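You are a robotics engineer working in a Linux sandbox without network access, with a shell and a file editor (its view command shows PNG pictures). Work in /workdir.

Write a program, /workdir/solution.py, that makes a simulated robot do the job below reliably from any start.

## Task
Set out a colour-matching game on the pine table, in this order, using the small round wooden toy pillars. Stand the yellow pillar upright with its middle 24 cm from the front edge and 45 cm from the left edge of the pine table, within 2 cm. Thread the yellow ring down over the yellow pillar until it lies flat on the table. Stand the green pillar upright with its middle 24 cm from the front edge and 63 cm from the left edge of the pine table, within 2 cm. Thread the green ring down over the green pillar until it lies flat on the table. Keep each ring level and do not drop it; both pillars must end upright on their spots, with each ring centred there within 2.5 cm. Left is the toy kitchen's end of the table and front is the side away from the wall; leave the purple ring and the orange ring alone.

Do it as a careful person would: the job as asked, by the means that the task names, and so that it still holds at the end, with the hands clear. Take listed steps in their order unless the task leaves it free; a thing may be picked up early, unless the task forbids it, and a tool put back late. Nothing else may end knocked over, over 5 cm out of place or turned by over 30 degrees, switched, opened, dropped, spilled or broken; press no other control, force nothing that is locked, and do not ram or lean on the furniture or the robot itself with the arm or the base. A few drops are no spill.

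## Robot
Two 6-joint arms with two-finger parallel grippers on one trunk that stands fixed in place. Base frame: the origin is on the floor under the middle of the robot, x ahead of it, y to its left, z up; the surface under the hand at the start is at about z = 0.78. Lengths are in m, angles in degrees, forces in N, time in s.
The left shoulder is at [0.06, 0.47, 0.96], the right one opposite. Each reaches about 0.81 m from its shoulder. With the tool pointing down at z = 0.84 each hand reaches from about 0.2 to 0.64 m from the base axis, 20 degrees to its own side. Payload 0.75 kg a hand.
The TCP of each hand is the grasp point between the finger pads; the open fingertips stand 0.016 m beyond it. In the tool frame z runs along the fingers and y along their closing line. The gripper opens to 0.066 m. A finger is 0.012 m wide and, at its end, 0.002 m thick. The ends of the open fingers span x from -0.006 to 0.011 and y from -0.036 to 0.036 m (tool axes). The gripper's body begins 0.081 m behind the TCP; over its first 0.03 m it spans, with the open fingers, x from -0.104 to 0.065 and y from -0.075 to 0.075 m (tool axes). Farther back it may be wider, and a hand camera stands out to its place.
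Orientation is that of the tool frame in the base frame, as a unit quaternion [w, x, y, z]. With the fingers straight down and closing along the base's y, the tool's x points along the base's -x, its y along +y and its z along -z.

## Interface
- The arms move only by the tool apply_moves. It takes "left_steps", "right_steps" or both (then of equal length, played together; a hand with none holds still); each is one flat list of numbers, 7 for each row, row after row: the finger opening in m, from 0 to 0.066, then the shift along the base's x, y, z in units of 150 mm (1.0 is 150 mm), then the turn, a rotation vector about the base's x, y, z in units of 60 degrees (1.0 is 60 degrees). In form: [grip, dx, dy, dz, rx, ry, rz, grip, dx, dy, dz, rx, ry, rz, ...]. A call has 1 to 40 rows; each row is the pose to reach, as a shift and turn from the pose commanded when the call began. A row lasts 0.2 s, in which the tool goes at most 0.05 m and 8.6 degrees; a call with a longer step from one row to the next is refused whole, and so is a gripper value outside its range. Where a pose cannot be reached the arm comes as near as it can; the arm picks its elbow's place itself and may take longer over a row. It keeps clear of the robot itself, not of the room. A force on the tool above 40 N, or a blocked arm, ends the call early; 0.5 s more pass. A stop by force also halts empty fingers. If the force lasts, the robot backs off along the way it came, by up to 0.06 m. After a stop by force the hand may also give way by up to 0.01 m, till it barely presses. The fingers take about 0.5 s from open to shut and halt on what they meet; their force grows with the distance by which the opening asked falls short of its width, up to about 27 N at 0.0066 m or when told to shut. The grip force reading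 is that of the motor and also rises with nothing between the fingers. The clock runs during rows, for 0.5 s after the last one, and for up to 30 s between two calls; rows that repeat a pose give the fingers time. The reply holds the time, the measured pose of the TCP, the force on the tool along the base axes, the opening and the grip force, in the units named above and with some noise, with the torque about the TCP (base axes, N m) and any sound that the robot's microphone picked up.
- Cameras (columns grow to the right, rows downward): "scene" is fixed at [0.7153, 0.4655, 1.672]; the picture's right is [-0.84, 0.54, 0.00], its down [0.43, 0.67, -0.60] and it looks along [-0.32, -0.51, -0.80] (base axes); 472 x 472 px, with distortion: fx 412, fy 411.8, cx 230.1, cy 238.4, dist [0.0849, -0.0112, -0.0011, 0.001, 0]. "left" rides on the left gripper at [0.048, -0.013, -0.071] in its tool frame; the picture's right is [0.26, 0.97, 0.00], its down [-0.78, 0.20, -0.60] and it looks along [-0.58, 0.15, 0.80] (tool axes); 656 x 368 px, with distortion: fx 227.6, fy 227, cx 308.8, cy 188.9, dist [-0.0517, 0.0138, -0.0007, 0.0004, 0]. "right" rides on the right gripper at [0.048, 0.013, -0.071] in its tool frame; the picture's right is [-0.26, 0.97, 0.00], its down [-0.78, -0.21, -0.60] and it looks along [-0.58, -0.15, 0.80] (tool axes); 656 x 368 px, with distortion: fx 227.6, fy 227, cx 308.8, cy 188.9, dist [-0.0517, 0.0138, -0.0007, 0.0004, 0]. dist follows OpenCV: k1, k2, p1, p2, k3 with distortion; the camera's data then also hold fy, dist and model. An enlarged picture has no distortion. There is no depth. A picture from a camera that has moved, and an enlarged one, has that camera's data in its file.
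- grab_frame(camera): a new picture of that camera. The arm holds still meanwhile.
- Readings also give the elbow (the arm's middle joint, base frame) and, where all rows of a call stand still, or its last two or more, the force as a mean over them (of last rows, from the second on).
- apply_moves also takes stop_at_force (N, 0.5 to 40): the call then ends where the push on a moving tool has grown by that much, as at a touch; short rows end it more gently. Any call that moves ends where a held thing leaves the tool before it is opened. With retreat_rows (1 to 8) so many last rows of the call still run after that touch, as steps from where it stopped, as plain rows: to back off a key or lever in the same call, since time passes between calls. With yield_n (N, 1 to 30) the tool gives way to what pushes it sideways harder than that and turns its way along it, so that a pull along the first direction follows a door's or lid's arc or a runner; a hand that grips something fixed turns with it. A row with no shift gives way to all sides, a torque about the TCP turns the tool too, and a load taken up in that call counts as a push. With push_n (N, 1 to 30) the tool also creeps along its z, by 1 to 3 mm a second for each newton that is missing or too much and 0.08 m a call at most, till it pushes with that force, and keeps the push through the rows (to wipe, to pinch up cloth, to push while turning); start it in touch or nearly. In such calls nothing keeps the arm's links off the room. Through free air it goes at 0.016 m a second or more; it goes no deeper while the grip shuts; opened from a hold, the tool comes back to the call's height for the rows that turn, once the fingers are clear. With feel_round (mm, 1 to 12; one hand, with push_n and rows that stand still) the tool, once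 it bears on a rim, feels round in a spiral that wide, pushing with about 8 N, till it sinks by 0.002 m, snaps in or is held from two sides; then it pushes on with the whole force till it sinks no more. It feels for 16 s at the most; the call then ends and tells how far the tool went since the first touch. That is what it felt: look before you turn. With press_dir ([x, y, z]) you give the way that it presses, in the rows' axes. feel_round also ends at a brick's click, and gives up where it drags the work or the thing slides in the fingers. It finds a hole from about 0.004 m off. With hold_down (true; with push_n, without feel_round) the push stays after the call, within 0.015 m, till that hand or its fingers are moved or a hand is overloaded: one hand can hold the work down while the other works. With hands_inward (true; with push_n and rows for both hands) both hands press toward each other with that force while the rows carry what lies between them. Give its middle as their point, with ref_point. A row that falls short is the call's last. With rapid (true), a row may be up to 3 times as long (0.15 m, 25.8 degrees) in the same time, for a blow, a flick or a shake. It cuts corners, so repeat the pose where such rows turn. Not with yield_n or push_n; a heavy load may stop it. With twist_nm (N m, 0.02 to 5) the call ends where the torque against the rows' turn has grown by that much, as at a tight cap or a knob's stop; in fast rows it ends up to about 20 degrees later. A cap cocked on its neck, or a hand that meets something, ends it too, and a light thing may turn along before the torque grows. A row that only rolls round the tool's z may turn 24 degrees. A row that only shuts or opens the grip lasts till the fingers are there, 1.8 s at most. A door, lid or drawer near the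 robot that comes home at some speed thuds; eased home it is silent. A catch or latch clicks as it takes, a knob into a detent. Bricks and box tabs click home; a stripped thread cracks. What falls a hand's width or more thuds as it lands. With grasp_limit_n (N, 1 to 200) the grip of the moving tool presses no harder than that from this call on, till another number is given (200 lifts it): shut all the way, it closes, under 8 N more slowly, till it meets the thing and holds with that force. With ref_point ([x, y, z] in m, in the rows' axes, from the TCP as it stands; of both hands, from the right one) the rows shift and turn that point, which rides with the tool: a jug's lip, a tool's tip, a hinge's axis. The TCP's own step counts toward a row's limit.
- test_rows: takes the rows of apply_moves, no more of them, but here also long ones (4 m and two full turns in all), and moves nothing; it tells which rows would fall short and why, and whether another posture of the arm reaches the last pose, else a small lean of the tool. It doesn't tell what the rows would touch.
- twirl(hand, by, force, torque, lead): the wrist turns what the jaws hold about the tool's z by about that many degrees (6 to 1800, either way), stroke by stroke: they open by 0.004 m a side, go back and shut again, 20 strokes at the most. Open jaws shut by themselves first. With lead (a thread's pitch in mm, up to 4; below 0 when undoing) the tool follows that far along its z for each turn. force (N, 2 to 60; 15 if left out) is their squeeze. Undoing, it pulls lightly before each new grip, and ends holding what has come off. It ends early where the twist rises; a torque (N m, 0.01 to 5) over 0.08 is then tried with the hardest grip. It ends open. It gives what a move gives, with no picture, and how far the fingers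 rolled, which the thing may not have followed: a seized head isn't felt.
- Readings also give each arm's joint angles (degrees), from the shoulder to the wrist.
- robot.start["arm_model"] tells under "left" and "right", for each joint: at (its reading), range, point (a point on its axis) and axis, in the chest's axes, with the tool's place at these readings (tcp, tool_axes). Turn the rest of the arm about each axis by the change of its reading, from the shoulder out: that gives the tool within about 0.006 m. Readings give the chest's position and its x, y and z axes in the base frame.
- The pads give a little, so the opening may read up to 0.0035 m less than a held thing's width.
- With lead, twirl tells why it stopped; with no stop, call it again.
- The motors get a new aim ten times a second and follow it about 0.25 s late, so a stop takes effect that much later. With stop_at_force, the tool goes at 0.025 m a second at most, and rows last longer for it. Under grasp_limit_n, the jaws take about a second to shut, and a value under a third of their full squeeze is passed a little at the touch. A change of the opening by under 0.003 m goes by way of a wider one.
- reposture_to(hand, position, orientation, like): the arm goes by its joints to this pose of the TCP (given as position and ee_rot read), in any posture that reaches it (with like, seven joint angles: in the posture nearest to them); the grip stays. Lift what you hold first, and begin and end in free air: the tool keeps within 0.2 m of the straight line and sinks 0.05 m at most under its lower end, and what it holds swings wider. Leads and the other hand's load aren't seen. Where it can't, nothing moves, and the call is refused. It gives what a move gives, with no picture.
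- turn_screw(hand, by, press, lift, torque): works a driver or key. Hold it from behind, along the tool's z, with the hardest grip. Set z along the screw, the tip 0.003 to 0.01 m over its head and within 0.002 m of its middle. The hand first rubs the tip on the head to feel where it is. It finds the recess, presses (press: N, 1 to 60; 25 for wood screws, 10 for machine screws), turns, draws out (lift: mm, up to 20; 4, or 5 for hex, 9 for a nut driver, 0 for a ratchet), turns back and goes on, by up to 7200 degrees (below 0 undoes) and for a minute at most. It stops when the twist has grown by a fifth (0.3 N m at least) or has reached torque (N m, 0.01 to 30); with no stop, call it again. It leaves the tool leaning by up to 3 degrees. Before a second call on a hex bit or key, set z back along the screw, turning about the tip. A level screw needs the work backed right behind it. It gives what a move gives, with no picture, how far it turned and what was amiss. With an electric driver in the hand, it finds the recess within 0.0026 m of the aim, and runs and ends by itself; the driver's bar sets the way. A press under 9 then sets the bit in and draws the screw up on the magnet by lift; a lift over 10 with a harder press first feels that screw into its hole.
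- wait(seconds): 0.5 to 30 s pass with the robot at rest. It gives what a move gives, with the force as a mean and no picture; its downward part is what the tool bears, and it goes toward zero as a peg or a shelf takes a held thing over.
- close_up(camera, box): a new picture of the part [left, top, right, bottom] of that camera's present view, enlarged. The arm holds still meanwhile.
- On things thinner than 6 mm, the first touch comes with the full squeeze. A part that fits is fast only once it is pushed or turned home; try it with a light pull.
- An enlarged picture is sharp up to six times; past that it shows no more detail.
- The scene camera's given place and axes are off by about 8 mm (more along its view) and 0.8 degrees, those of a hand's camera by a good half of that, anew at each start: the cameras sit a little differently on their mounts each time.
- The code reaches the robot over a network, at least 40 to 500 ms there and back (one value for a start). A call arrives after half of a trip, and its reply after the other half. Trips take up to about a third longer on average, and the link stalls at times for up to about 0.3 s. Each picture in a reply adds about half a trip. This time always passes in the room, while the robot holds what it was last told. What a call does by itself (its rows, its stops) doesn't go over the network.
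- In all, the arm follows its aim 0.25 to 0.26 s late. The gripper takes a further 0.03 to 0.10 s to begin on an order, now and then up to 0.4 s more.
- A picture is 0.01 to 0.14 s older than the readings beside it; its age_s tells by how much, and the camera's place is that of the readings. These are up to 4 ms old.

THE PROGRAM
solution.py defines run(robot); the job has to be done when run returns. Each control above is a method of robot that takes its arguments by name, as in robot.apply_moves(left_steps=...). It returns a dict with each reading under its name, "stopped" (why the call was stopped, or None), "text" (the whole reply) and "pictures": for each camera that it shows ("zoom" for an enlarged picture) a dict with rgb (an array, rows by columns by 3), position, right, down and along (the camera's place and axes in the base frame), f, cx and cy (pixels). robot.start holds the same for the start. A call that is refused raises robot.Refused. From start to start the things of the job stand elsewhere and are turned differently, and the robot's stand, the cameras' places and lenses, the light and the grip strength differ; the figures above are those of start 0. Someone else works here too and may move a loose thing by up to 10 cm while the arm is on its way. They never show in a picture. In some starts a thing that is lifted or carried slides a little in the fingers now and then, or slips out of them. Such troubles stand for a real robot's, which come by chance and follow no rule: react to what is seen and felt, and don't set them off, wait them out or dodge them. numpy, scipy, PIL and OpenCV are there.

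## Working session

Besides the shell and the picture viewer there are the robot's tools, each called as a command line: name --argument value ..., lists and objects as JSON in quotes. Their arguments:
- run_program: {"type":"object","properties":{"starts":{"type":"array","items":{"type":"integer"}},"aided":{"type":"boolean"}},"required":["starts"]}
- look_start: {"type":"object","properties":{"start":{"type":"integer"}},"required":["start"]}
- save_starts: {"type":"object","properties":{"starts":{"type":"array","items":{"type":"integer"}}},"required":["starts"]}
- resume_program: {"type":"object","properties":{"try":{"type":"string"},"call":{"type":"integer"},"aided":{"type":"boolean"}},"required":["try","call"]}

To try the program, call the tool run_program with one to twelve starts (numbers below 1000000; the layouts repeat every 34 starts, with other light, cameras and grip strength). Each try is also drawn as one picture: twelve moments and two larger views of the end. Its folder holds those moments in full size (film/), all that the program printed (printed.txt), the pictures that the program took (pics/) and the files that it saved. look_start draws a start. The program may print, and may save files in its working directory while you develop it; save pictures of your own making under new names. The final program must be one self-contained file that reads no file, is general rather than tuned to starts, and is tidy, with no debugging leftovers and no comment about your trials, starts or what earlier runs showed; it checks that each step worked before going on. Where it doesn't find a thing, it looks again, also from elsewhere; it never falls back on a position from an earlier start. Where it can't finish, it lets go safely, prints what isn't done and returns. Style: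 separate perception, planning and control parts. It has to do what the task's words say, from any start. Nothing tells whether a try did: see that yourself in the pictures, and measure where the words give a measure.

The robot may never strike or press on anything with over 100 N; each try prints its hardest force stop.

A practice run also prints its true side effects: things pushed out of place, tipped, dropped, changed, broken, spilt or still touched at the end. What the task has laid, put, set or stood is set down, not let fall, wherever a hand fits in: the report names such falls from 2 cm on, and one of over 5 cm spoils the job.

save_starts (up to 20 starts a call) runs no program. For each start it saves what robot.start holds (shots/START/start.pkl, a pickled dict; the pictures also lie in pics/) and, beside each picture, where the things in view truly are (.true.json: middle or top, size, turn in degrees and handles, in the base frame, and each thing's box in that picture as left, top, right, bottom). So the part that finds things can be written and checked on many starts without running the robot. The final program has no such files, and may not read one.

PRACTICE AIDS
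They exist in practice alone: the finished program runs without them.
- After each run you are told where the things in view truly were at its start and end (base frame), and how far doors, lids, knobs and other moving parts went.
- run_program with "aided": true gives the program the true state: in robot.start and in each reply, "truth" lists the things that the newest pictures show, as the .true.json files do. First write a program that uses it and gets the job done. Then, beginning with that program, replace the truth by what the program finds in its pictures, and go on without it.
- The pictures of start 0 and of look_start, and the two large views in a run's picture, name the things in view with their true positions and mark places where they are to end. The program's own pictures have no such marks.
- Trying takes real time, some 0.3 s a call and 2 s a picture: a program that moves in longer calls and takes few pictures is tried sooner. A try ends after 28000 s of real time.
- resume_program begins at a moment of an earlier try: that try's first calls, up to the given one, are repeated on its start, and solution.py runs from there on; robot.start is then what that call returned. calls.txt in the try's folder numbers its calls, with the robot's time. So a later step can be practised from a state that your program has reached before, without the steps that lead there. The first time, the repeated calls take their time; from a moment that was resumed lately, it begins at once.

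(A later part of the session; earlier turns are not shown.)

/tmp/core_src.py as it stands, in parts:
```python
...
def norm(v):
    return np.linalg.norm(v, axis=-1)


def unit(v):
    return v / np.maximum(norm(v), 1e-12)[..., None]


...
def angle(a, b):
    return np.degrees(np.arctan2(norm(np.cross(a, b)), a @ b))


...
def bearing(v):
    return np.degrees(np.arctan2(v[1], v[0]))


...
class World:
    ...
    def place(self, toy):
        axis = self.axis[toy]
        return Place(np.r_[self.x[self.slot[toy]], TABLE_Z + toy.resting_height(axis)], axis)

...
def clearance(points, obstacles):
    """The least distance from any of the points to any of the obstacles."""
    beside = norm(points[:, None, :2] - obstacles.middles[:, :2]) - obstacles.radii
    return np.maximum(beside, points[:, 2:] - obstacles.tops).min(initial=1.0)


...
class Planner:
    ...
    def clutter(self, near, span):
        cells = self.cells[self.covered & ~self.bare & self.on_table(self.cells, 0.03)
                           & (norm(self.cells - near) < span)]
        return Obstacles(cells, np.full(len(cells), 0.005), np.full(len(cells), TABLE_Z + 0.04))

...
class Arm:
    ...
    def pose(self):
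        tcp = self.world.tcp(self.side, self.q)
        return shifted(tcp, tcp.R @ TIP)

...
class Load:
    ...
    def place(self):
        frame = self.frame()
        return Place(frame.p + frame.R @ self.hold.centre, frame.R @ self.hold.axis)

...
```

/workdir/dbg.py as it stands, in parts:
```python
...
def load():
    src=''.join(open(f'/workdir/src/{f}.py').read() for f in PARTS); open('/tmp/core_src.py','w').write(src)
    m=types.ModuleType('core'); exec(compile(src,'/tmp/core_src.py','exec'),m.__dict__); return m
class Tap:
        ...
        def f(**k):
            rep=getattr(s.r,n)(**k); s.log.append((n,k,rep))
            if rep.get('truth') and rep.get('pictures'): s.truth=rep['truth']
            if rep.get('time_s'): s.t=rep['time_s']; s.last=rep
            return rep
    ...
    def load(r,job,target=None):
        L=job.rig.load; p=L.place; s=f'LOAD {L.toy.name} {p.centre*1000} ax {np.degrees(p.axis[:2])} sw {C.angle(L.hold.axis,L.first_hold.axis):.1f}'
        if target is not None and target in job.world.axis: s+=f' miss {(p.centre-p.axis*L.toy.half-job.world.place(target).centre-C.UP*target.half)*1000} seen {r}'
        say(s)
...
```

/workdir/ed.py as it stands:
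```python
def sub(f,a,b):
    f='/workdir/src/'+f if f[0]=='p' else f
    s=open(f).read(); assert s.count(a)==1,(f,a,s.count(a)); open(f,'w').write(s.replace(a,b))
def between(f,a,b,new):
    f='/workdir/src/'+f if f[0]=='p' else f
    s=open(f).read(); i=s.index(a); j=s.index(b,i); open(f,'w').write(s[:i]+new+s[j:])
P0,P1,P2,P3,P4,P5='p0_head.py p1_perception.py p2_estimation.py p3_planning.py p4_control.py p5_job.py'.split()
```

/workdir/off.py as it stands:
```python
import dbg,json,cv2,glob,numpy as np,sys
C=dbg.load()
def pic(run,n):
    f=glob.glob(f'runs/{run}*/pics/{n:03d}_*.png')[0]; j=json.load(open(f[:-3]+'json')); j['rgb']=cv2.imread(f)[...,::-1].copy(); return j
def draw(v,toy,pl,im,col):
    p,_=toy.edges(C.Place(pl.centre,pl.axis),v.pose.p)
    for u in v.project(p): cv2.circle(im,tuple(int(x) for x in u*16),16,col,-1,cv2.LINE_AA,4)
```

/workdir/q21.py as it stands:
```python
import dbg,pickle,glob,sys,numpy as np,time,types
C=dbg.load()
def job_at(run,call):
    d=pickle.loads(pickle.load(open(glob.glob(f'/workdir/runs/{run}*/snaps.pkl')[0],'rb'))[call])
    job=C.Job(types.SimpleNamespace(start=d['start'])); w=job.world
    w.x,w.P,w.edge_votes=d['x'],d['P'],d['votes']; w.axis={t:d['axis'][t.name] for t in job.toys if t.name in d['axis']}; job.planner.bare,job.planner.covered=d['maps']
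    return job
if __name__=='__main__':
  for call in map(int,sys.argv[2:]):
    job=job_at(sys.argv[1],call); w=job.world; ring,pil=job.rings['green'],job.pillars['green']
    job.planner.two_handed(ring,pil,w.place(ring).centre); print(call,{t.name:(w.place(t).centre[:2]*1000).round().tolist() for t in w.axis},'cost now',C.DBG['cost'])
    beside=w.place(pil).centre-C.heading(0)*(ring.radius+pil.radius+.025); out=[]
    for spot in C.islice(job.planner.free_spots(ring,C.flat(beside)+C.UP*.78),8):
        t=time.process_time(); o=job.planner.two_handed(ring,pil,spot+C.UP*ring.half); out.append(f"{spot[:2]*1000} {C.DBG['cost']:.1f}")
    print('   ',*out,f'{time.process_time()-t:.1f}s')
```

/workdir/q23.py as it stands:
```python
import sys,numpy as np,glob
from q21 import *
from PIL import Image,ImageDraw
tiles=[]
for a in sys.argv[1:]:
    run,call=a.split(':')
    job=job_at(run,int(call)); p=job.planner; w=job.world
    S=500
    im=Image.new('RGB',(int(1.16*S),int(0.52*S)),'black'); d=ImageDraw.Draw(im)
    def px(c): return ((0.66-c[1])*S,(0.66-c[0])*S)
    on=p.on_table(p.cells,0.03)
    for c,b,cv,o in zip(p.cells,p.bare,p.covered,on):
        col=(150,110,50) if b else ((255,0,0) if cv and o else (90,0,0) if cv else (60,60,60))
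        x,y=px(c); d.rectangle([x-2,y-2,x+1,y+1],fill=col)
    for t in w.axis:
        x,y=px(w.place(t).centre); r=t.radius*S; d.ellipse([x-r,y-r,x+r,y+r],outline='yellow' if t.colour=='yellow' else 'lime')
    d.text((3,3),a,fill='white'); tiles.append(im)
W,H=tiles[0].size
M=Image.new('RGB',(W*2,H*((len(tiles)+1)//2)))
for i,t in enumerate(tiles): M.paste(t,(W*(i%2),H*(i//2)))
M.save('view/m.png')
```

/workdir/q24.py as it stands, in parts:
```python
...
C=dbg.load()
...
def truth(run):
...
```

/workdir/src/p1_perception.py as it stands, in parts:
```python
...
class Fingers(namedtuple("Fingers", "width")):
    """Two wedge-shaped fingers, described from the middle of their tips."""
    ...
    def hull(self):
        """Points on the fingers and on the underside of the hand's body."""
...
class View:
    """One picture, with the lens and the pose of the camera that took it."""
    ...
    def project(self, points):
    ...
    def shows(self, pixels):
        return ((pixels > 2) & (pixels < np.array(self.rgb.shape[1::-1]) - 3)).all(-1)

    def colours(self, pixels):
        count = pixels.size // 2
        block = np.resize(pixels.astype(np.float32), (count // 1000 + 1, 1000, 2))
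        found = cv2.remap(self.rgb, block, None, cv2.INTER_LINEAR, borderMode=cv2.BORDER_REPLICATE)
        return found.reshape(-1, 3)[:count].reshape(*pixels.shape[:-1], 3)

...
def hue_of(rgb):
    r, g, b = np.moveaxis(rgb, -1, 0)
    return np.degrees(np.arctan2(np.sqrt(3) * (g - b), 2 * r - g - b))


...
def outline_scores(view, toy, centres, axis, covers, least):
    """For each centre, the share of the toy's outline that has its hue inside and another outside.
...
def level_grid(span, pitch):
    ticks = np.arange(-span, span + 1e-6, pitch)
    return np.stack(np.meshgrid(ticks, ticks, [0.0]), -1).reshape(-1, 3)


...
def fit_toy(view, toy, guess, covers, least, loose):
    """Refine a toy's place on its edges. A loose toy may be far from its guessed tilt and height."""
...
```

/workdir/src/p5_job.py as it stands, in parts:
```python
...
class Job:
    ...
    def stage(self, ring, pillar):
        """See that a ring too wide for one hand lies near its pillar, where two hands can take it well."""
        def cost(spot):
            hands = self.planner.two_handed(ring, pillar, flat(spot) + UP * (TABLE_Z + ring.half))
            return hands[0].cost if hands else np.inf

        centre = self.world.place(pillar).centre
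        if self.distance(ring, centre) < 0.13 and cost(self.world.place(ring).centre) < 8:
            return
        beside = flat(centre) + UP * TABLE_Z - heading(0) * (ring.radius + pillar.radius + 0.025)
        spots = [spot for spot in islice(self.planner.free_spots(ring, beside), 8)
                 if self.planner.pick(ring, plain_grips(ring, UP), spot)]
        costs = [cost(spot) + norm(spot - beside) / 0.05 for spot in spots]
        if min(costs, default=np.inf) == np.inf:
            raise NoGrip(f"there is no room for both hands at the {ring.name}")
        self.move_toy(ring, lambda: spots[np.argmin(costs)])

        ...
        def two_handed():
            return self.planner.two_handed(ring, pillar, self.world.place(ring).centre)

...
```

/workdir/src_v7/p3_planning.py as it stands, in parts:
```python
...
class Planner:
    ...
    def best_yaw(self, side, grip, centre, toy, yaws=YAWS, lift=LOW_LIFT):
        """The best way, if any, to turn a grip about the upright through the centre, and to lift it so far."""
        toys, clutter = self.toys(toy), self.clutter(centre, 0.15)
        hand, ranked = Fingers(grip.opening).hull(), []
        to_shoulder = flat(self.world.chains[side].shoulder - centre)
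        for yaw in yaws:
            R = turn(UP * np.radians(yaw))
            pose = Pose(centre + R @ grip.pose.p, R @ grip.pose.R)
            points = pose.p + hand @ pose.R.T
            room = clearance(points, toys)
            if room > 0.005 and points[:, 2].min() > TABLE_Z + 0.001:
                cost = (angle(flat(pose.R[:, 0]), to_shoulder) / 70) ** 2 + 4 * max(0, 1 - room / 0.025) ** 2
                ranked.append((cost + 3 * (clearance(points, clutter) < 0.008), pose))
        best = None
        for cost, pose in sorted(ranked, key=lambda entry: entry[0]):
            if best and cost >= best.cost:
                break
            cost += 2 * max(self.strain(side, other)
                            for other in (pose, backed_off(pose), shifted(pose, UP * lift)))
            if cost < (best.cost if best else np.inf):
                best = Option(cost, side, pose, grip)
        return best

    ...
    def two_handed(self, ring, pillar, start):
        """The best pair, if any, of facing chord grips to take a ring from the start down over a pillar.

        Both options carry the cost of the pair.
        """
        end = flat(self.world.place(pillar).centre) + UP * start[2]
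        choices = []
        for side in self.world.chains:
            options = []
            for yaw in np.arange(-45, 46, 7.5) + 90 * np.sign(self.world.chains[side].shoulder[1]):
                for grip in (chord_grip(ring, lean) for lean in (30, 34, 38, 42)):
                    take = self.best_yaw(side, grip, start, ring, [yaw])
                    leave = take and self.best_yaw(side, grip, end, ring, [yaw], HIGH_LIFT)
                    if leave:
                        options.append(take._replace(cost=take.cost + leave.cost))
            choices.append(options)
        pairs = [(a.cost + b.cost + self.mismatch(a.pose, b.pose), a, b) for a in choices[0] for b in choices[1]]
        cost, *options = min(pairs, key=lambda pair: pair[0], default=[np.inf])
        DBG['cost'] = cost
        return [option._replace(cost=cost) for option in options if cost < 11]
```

```bash
cd /workdir && cat > q28.py <<'EOF'
import sys,cv2
from q24 import *
from off import draw
ims=[]
for a in sys.argv[1:]:
    run,name=a.split(':'); toy=[t for t in toys if t.name[0]+t.name.split()[1][0]==name][0]
    for o in [o for o in S if o['run']==run][:6]:
        v=C.View(o['pic'],C.Pose(*o['pose'])); tc=np.array(truth(run)[toy.name]); px=v.project(tc)
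        if not v.shows(px): continue
        g=tc+C.level_grid(.03,.002); sc=C.outline_scores(v,toy,g,C.UP,(),.75); f=C.fit_toy(v,toy,C.Place(g[sc.argmax()],C.UP),(),.75,False)
        print(run,o['n'],o['side'],'elev',round(np.degrees(np.arcsin(C.unit(v.pose.p-tc)[2]))),'best',sc.max().round(2),(g[sc.argmax()]-tc)*1000,f and (round(f.hue,2),round(f.sharp,2)),'hue at',C.hue_of(v.colours(v.project(np.array([tc,tc+C.UP*toy.half,tc+[.05,0,-toy.half]])))))
        im=cv2.copyMakeBorder(o['pic']['rgb'][...,::-1],50,50,50,50,0); x,y=px.astype(int)+50
        ims.append(cv2.resize(im[y-50:y+50,x-50:x+50],None,fx=2.5,fy=2.5,interpolation=cv2.INTER_CUBIC))
while len(ims)%5: ims.append(ims[0]*0)
cv2.imwrite('view/m.png',np.vstack([np.hstack(ims[i:i+5]) for i in range(0,len(ims),5)]))
EOF
python q28.py 042_start24:yp 035_start27:yr 042_start35:yp
```

```text
042_start24 6 left elev 42 best 0.0 [-30. -30.   0.] None hue at [31.7 29.1 27.7]
042_start24 7 right elev 58 best 0.28 [-16. -30.   0.] (np.float64(0.11), np.float64(0.13)) hue at [ 22.7 -85.5  35.2]
042_start24 12 left elev 46 best 0.68 [ 8. -2.  0.] (np.float64(0.47), np.float64(0.58)) hue at [48.8 53.3 23.7]
042_start24 13 right elev 62 best 0.61 [6. 4. 0.] (np.float64(0.5), np.float64(0.26)) hue at [52.5 21.3 26.3]
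042_start24 16 left elev 53 best 0.71 [ 4. -2.  0.] (np.float64(0.61), np.float64(0.75)) hue at [43.1 50.9 32.4]
042_start24 17 right elev 60 best 1.0 [8. 0. 0.] (np.float64(0.98), np.float64(0.85)) hue at [59.  53.2 34. ]
035_start27 6 left elev 56 best 0.67 [20. -8.  0.] (np.float64(0.67), np.float64(0.29)) hue at [31.9 32.4 49.4]
035_start27 7 right elev 41 best 0.0 [-30. -30.   0.] None hue at [31.7 34.2 32.8]
035_start27 10 left elev 62 best 0.79 [-10.  -2.   0.] (np.float64(0.75), np.float64(0.45)) hue at [28.7 38.5 34.7]
035_start27 11 right elev 44 best 0.62 [-12.  -4.   0.] None hue at [31.7 30.1 33.1]
035_start27 15 left elev 71 best 1.0 [-4. -6.  0.] (np.float64(1.0), np.float64(0.56)) hue at [16.7 28.2 32.1]
035_start27 16 right elev 42 best 1.0 [-6. -6.  0.] (np.float64(0.99), np.float64(0.74)) hue at [36.8 43.7 34. ]
042_start35 6 left elev 46 best 0.66 [ 10. -10.   0.] (np.float64(0.54), np.float64(0.82)) hue at [44.1 50.6 29.6]
042_start35 7 right elev 59 best 0.88 [0. 8. 0.] (np.float64(0.79), np.float64(0.72)) hue at [48.3 54.  31.8]
042_start35 12 left elev 50 best 0.67 [-2. -8.  0.] (np.float64(0.5), np.float64(0.84)) hue at [40.  49.  34.4]
042_start35 13 right elev 65 best 0.73 [2. 4. 0.] (np.float64(0.61), np.float64(0.54)) hue at [52.7 52.8 36. ]
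```

View /workdir/view/m.png

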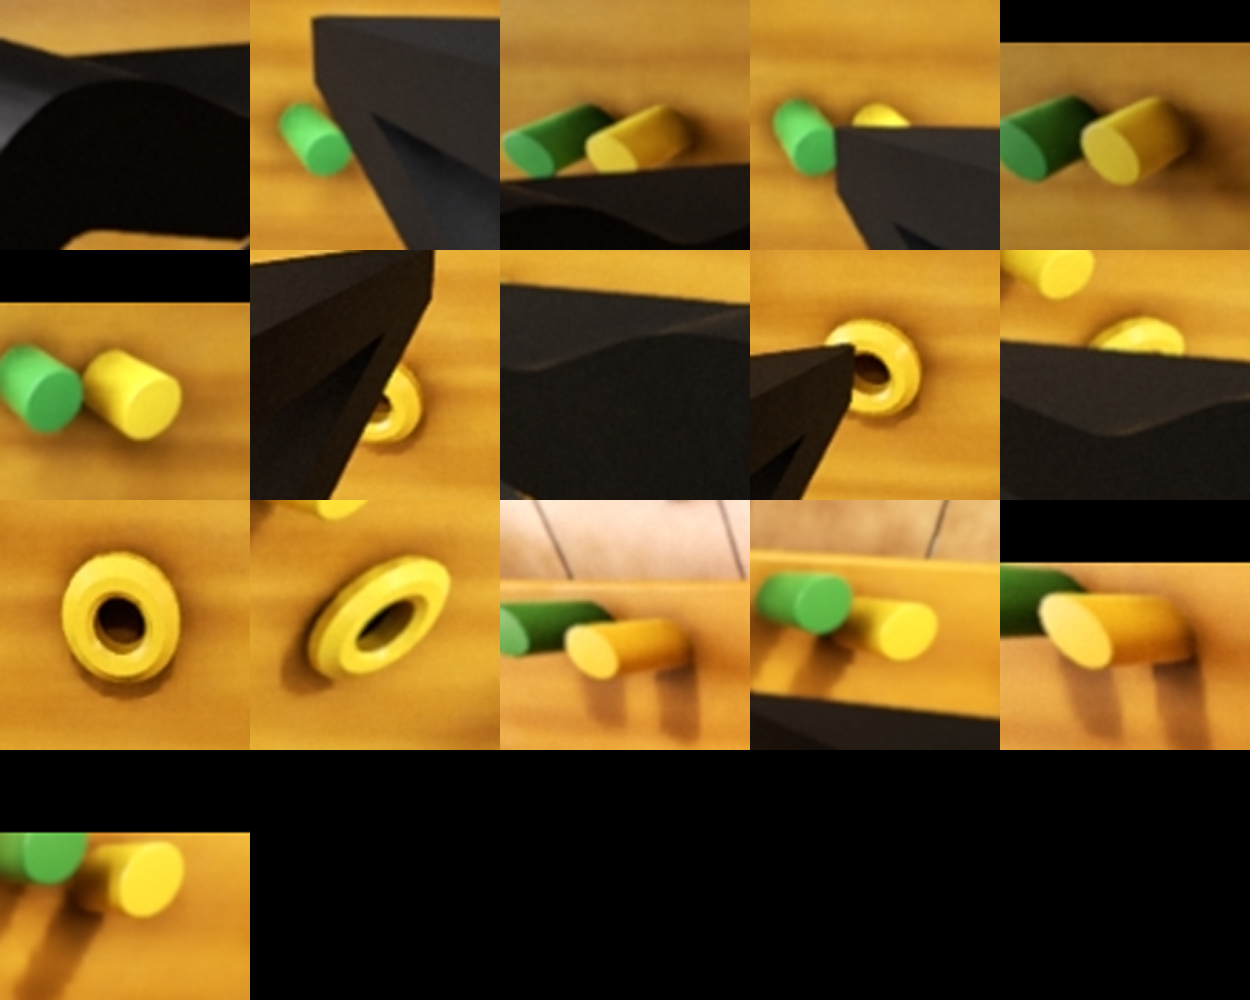

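```bash
cd /workdir && python - <<'EOF'
import pickle
log,fits=pickle.load(open('runs/042_start40/log.pkl','rb'))
last=None
for n,(name,k,rep) in enumerate(log):
    for t in rep.get('truth') or []:
        if t['name']=='letter block V' and t['centre']!=last: print(n,t['centre']); last=t['centre']
        elif t['name']=='letter block V': print(n,end=' ')
EOF
grep -n "==\|SETBACK" runs/042_start40/trace.txt | head -40; python q23.py 042_start40:$(grep "== take green ring" runs/042_start40/trace.txt | head -1 | sed 's/\[\([0-9]*\).*/\1/')
```

```text
0 [0.408, -0.283, 0.799]
1 2 3 4 5 6 7 8 9 10 11 12 13 14 15 16 17 18 19 20 21 22 23 24 25 26 27 28 29 30 31 32 33 34 35 36 37 38 39 40 41 42 43 44 45 46 47 48 49 50 51 52 53 54 55 56 57 58 59 60 61 62 63 64 65 66 67 68 69 70 71 72 73 74 75 76 77 78 79 80 81 82 83 84 85 86 87 88 89 90 91 92 93 94 95 96 97 98 99 100 101 102 103 104 105 106 [0.408, -0.282, 0.8]
107 [0.408, -0.282, 0.799]
108 109 110 111 [0.408, -0.279, 0.802]
112 [0.408, -0.279, 0.799]
113 114 115 116 117 118 119 120 121 122 123 124 125 126 127 128 129 130 131 132 133 134 135 136 137 138 139 140 141 142 143 144 145 146 147 148 149 150 151 152 153 154 155 156 157 158 1:[2 t2] == survey
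48:[18 t20] == take yellow pillar
67:[31 t43] == carry
70:[33 t49] == lower
75:[36 t54] == release
81:[40 t59] == take yellow ring
95:[52 t78] == carry
97:[53 t82] == start_onto yellow pillar
116:[63 t98] == lower
127:[70 t110] == release
134:[75 t116] == take green pillar
151:[89 t141] == carry
154:[91 t147] == lower
159:[94 t152] == release
165:[98 t158] == stage green ring green pillar
166:[98 t158] == take green ring
189:[116 t187] == carry
191:[117 t192] == start_onto green pillar
233:[135 t216] == lower
267:[145 t233] == release
276:[154 t244] == survey
```

View /workdir/runs/042_start40/film.png

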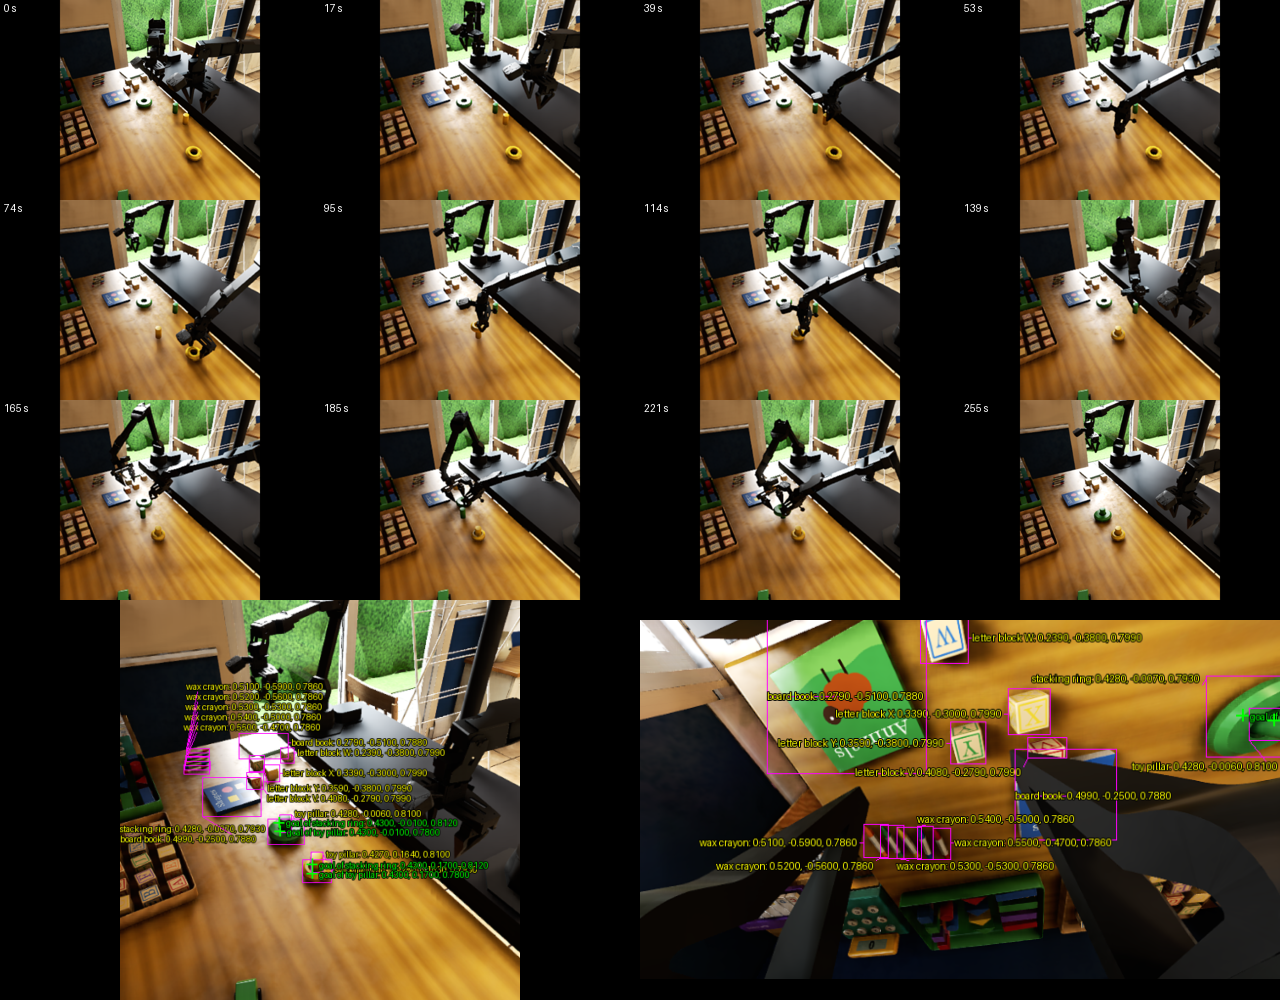

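```bash
cd /workdir && sed -n 166,190p runs/042_start40/trace.txt | cut -c1-220; python - <<'EOF'
from q21 import *
job=job_at('042_start40',98); w=job.world; ring,pil=job.rings['green'],job.pillars['green']
o=job.planner.two_handed(ring,pil,w.place(ring).centre); print(C.DBG['cost'])
for a in o:
    pts=a.pose.p+C.Fingers(.066).hull()@a.pose.R.T
    cl=job.planner.clutter(w.place(ring).centre,.15); cl2=job.planner.clutter(w.place(ring).centre,.25)
    print(a.side,C.angle(a.pose.R[:,2],-C.UP),C.bearing(a.pose.R[:,0]),len(cl.middles),C.clearance(pts,cl)*1000,len(cl2.middles),C.clearance(pts,cl2)*1000)
    low=pts[(pts[:,2]<.83)&(np.linalg.norm(pts-a.pose.p,axis=1)>.08)]; print(low*1000)
EOF
```

```text
[98 t158] == take green ring
[99 t165] move l [342.  -23.5 870. ] e [ 0.5 -2.2  1.4] r 0.3 w 65.9 F [-8 13  2] | r [ 408.4 -224.2  870. ] e [ 0.8 -0.8  1.1] r 0.4 w 65.9 F [-12  -2   1]
[100 t165]    see green ring [ 374.9 -109.5  792.2] ax [-0.3 -0.1] hue 1.00 sh 0.63 sup 140/160/209 sd [0.6 1.1 0.9] d [-2.7 -0.3 -0.8] err [ 7.  2. -1.] true tilt 0
[100 t165]    see green pillar [432.5   0.4 811.8] ax [0.1 0.2] hue 1.00 sh 0.74 sup 120/149/149 sd [1.8 0.7 1.4] d [-4.   5.2  1.8] err [4. 5. 2.] true tilt 0
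[101 t165]    see green ring [ 370.3 -112.2  792.5] ax [0.2 0.3] hue 0.88 sh 0.80 sup 157/173/188 sd [0.5 1.4 0.8] d [-5.1 -2.2 -0.5] err [ 2. -0. -1.] true tilt 0
[101 t165]    see yellow pillar [434.5 164.2 810.8] ax [0.5 2.8] hue 0.28 sh 0.76 sup 52/63/63 sd [ 0.8 14.7  2.1] d [ 4.1 -1.3  0.8] err [8. 0. 1.] true tilt 0
[101 t165]    see green pillar [432.4  -7.1 811. ] ax [0.3 1.5] hue 1.00 sh 0.81 sup 99/114/118 sd [0.4 4.7 1.8] d [ 0.4 -4.2  1. ] err [ 4. -2.  1.] true tilt 0
[102 t169] move l [348.5 -50.4 821. ] e [-0.1 -0.8  0.3] r 0.3 w 65.9 F [-8 15  2] | r [ 392.6 -182.4  821. ] e [-1.5 -2.  -3.2] r 0.6 w 65.9 F [ 1 -2  6]
[103 t171] move r [ 392.6 -182.4  821. ] e [ 1.3 -0.  -0.1] r 0.3 w 65.9 F [ 1 -1 -7]
[104 t171]    see green ring [ 373.7 -109.6  792.8] ax [-0.6  0. ] hue 0.92 sh 0.70 sup 151/154/173 sd [0.4 0.6 0.4] d [ 0.4  0.5 -0.2] err [ 6.  2. -0.] true tilt 0
[105 t171]    see green ring [ 372.3 -110.3  793.2] ax [-0.2  0.3] hue 0.66 sh 0.90 sup 166/168/173 sd [0.3 0.6 0.3] d [-0.6 -0.6  0.2] err [4. 2. 0.] true tilt 0
[106 t175] move l [355.3 -66.9 789. ] e [0.1 1.  1.1] r 0.2 w 65.9 F [-8 16  4] | r [ 384.9 -154.   789. ] e [-1.1 -2.4 -0.8] r 0.3 w 65.9 F [-10  -6   7]
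[107 t176] move r [ 384.9 -154.   789. ] e [-0.7 -1.  -1.1] r 0.3 w 65.9 F [-11  -7   6]
[108 t178] move r [ 384.9 -154.   789. ] e [0.4 0.9 0.5] r 0.4 w 65.9 F [-5 -1  0]
[109 t178]    see green ring [ 373.2 -109.1  793. ] ax [-0.4  0.1] hue 0.89 sh 0.64 sup 127/132/164 sd [0.3 0.5 0.3] d [ 0.2  0.4 -0. ] err [ 5.  3. -0.] true tilt 0
[110 t178]    see green ring [ 372.3 -109.7  793.5] ax [0.  0.2] hue 0.33 sh 0.87 sup 135/135/150 sd [0.3 0.5 0.2] d [-0.4 -0.5  0.5] err [4. 2. 0.] true tilt 0
[111 t181] move l [358.1 -73.2 790.5] e [0.2 0.8 0.5] r 0.3 w 65.9 F [-10  17   3] | r [ 383.3 -146.3  789.1] e [ 0.8 -0.8 -1.4] r 0.4 w 65.9 F [-10  -7   8]
[112 t183] move l [358.3 -72.4 791. ] e [ 0.3 -2.4  2.6] r 0.5 w 65.9 F [ 0  2 -2] | r [ 384.1 -147.   787.7] e [-0.8  2.3  1. ] r 0.4 w 65.9 F [-8 -5  0]
[113 t185] move l [358.6 -74.8 793.6] e [-0.3 -1.9  1.6] r 0.4 w 65.9 F [-4  8 -2] | r [ 383.4 -144.8  788.8] e [-0.1  0.2  0.4] r 0.2 w 65.9 F [-3 -7 -1]
[114 t187] move l [358.3 -76.7 807.2] e [ 2.3 -4.6  9.9] r 1.4 w 65.9 F [ 4 -4 -3] | r [ 383.2 -144.5  801.2] e [ 0.8 -1.4 -4. ] r 0.8 w 65.9 F [ 12  -2 -12]
[115 t187]    see green ring [ 373.6 -113.1  809.9] ax [  4.9 -12.4] hue 0.38 sh 0.65 sup 102/111/144 sd [0.3 0.4 0.3] d [-0.9 -1.2  1.8] err [ 5.  3. -0.] true tilt 14
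[116 t187]    see green ring [ 374.3 -113.2  809.7] ax [  4.9 -12.5] hue 0.88 sh 0.76 sup 130/131/157 sd [0.2 0.5 0.2] d [ 1.2  0.8 -0.1] err [ 5.  3. -0.] true tilt 14
[116 t187] LOAD green ring [ 373.8 -113.   809.7] ax [  4.9 -12.5] sw 2.6
[116 t187] == carry
[117 t192] move l [378.5 -48.8 837.8] e [ 0.5 -2.6 -1.5] r 0.6 w 65.9 F [ 10 -15  -5] | r [ 401.6 -117.8  835. ] e [ 0.8 -0.1  1.5] r 0.8 w 65.9 F [-12 -14   3]
7.3142883172801545
left 29.999999999999996 112.5 52 117.64899310971808 343 33.612810323613054
[[293.6  15.1 827.7]
 [302.8  18.9 827.7]
 [312.1  22.7 827.7]
 [321.3  26.6 827.7]
 [330.5  30.4 827.7]
 [339.8  34.2 827.7]
 [349.   38.  827.7]]
right 42.0 -75.0 52 -3.93918295702129 343 -3.93918295702129
[[ 343.4 -220.4  822.5]
 [ 462.7 -188.4  822.5]
 [ 367.  -224.2  829.9]
 [ 340.7 -231.3  829.9]
 [ 444.1 -203.5  829.9]
 [ 470.5 -196.5  829.9]
 [ 439.7 -225.4  828. ]
 [ 430.1 -228.   828. ]
 [ 420.4 -230.6  828. ]
 [ 410.8 -233.2  828. ]
 [ 401.1 -235.8  828. ]
 [ 391.4 -238.3  828. ]
 [ 381.8 -240.9  828. ]
 [ 441.9 -233.3  820.6]
 [ 432.2 -235.9  820.6]
 [ 422.5 -238.5  820.6]
 [ 412.9 -241.1  820.6]
 [ 403.2 -243.7  820.6]
 [ 393.6 -246.2  820.6]
 [ 383.9 -248.8  820.6]
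 [ 444.  -241.2  813.3]
 [ 434.3 -243.8  813.3]
 [ 424.7 -246.4  813.3]
 [ 415.  -249.   813.3]
 [ 405.3 -251.6  813.3]
 [ 395.7 -254.1  813.3]
 [ 386.  -256.7  813.3]
 [ 446.1 -249.1  805.9]
 [ 436.4 -251.7  805.9]
 [ 426.8 -254.3  805.9]
 [ 417.1 -256.9  805.9]
 [ 407.5 -259.4  805.9]
 [ 397.8 -262.   805.9]
 [ 388.1 -264.6  805.9]]
```

View /workdir/view/m.png

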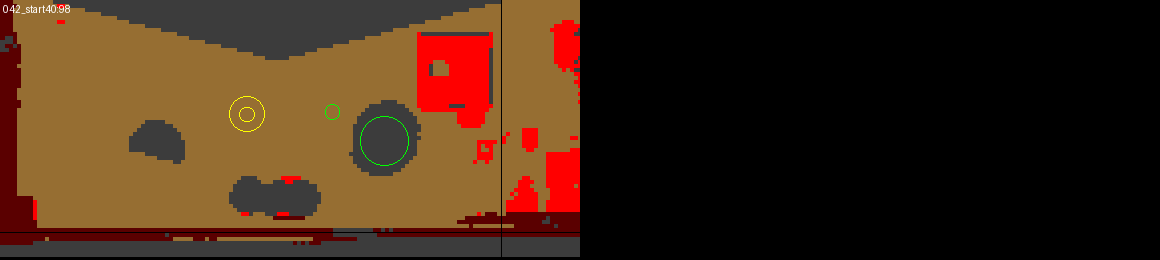

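```bash
cd /workdir && python - <<'EOF'
from ed import *
sub(P3,"self.clutter(centre, 0.15)","self.clutter(centre, 0.2)")
sub(P3,"cost + 3 * (clearance","cost + 4.5 * (clearance")
sub(P3,"if cost < 11]","if cost < 12]")
sub(P5,"centre) < 8:","centre) < 7.5:")
EOF
python -c "import dbg; dbg.load()"
```

```text
(no output)
```

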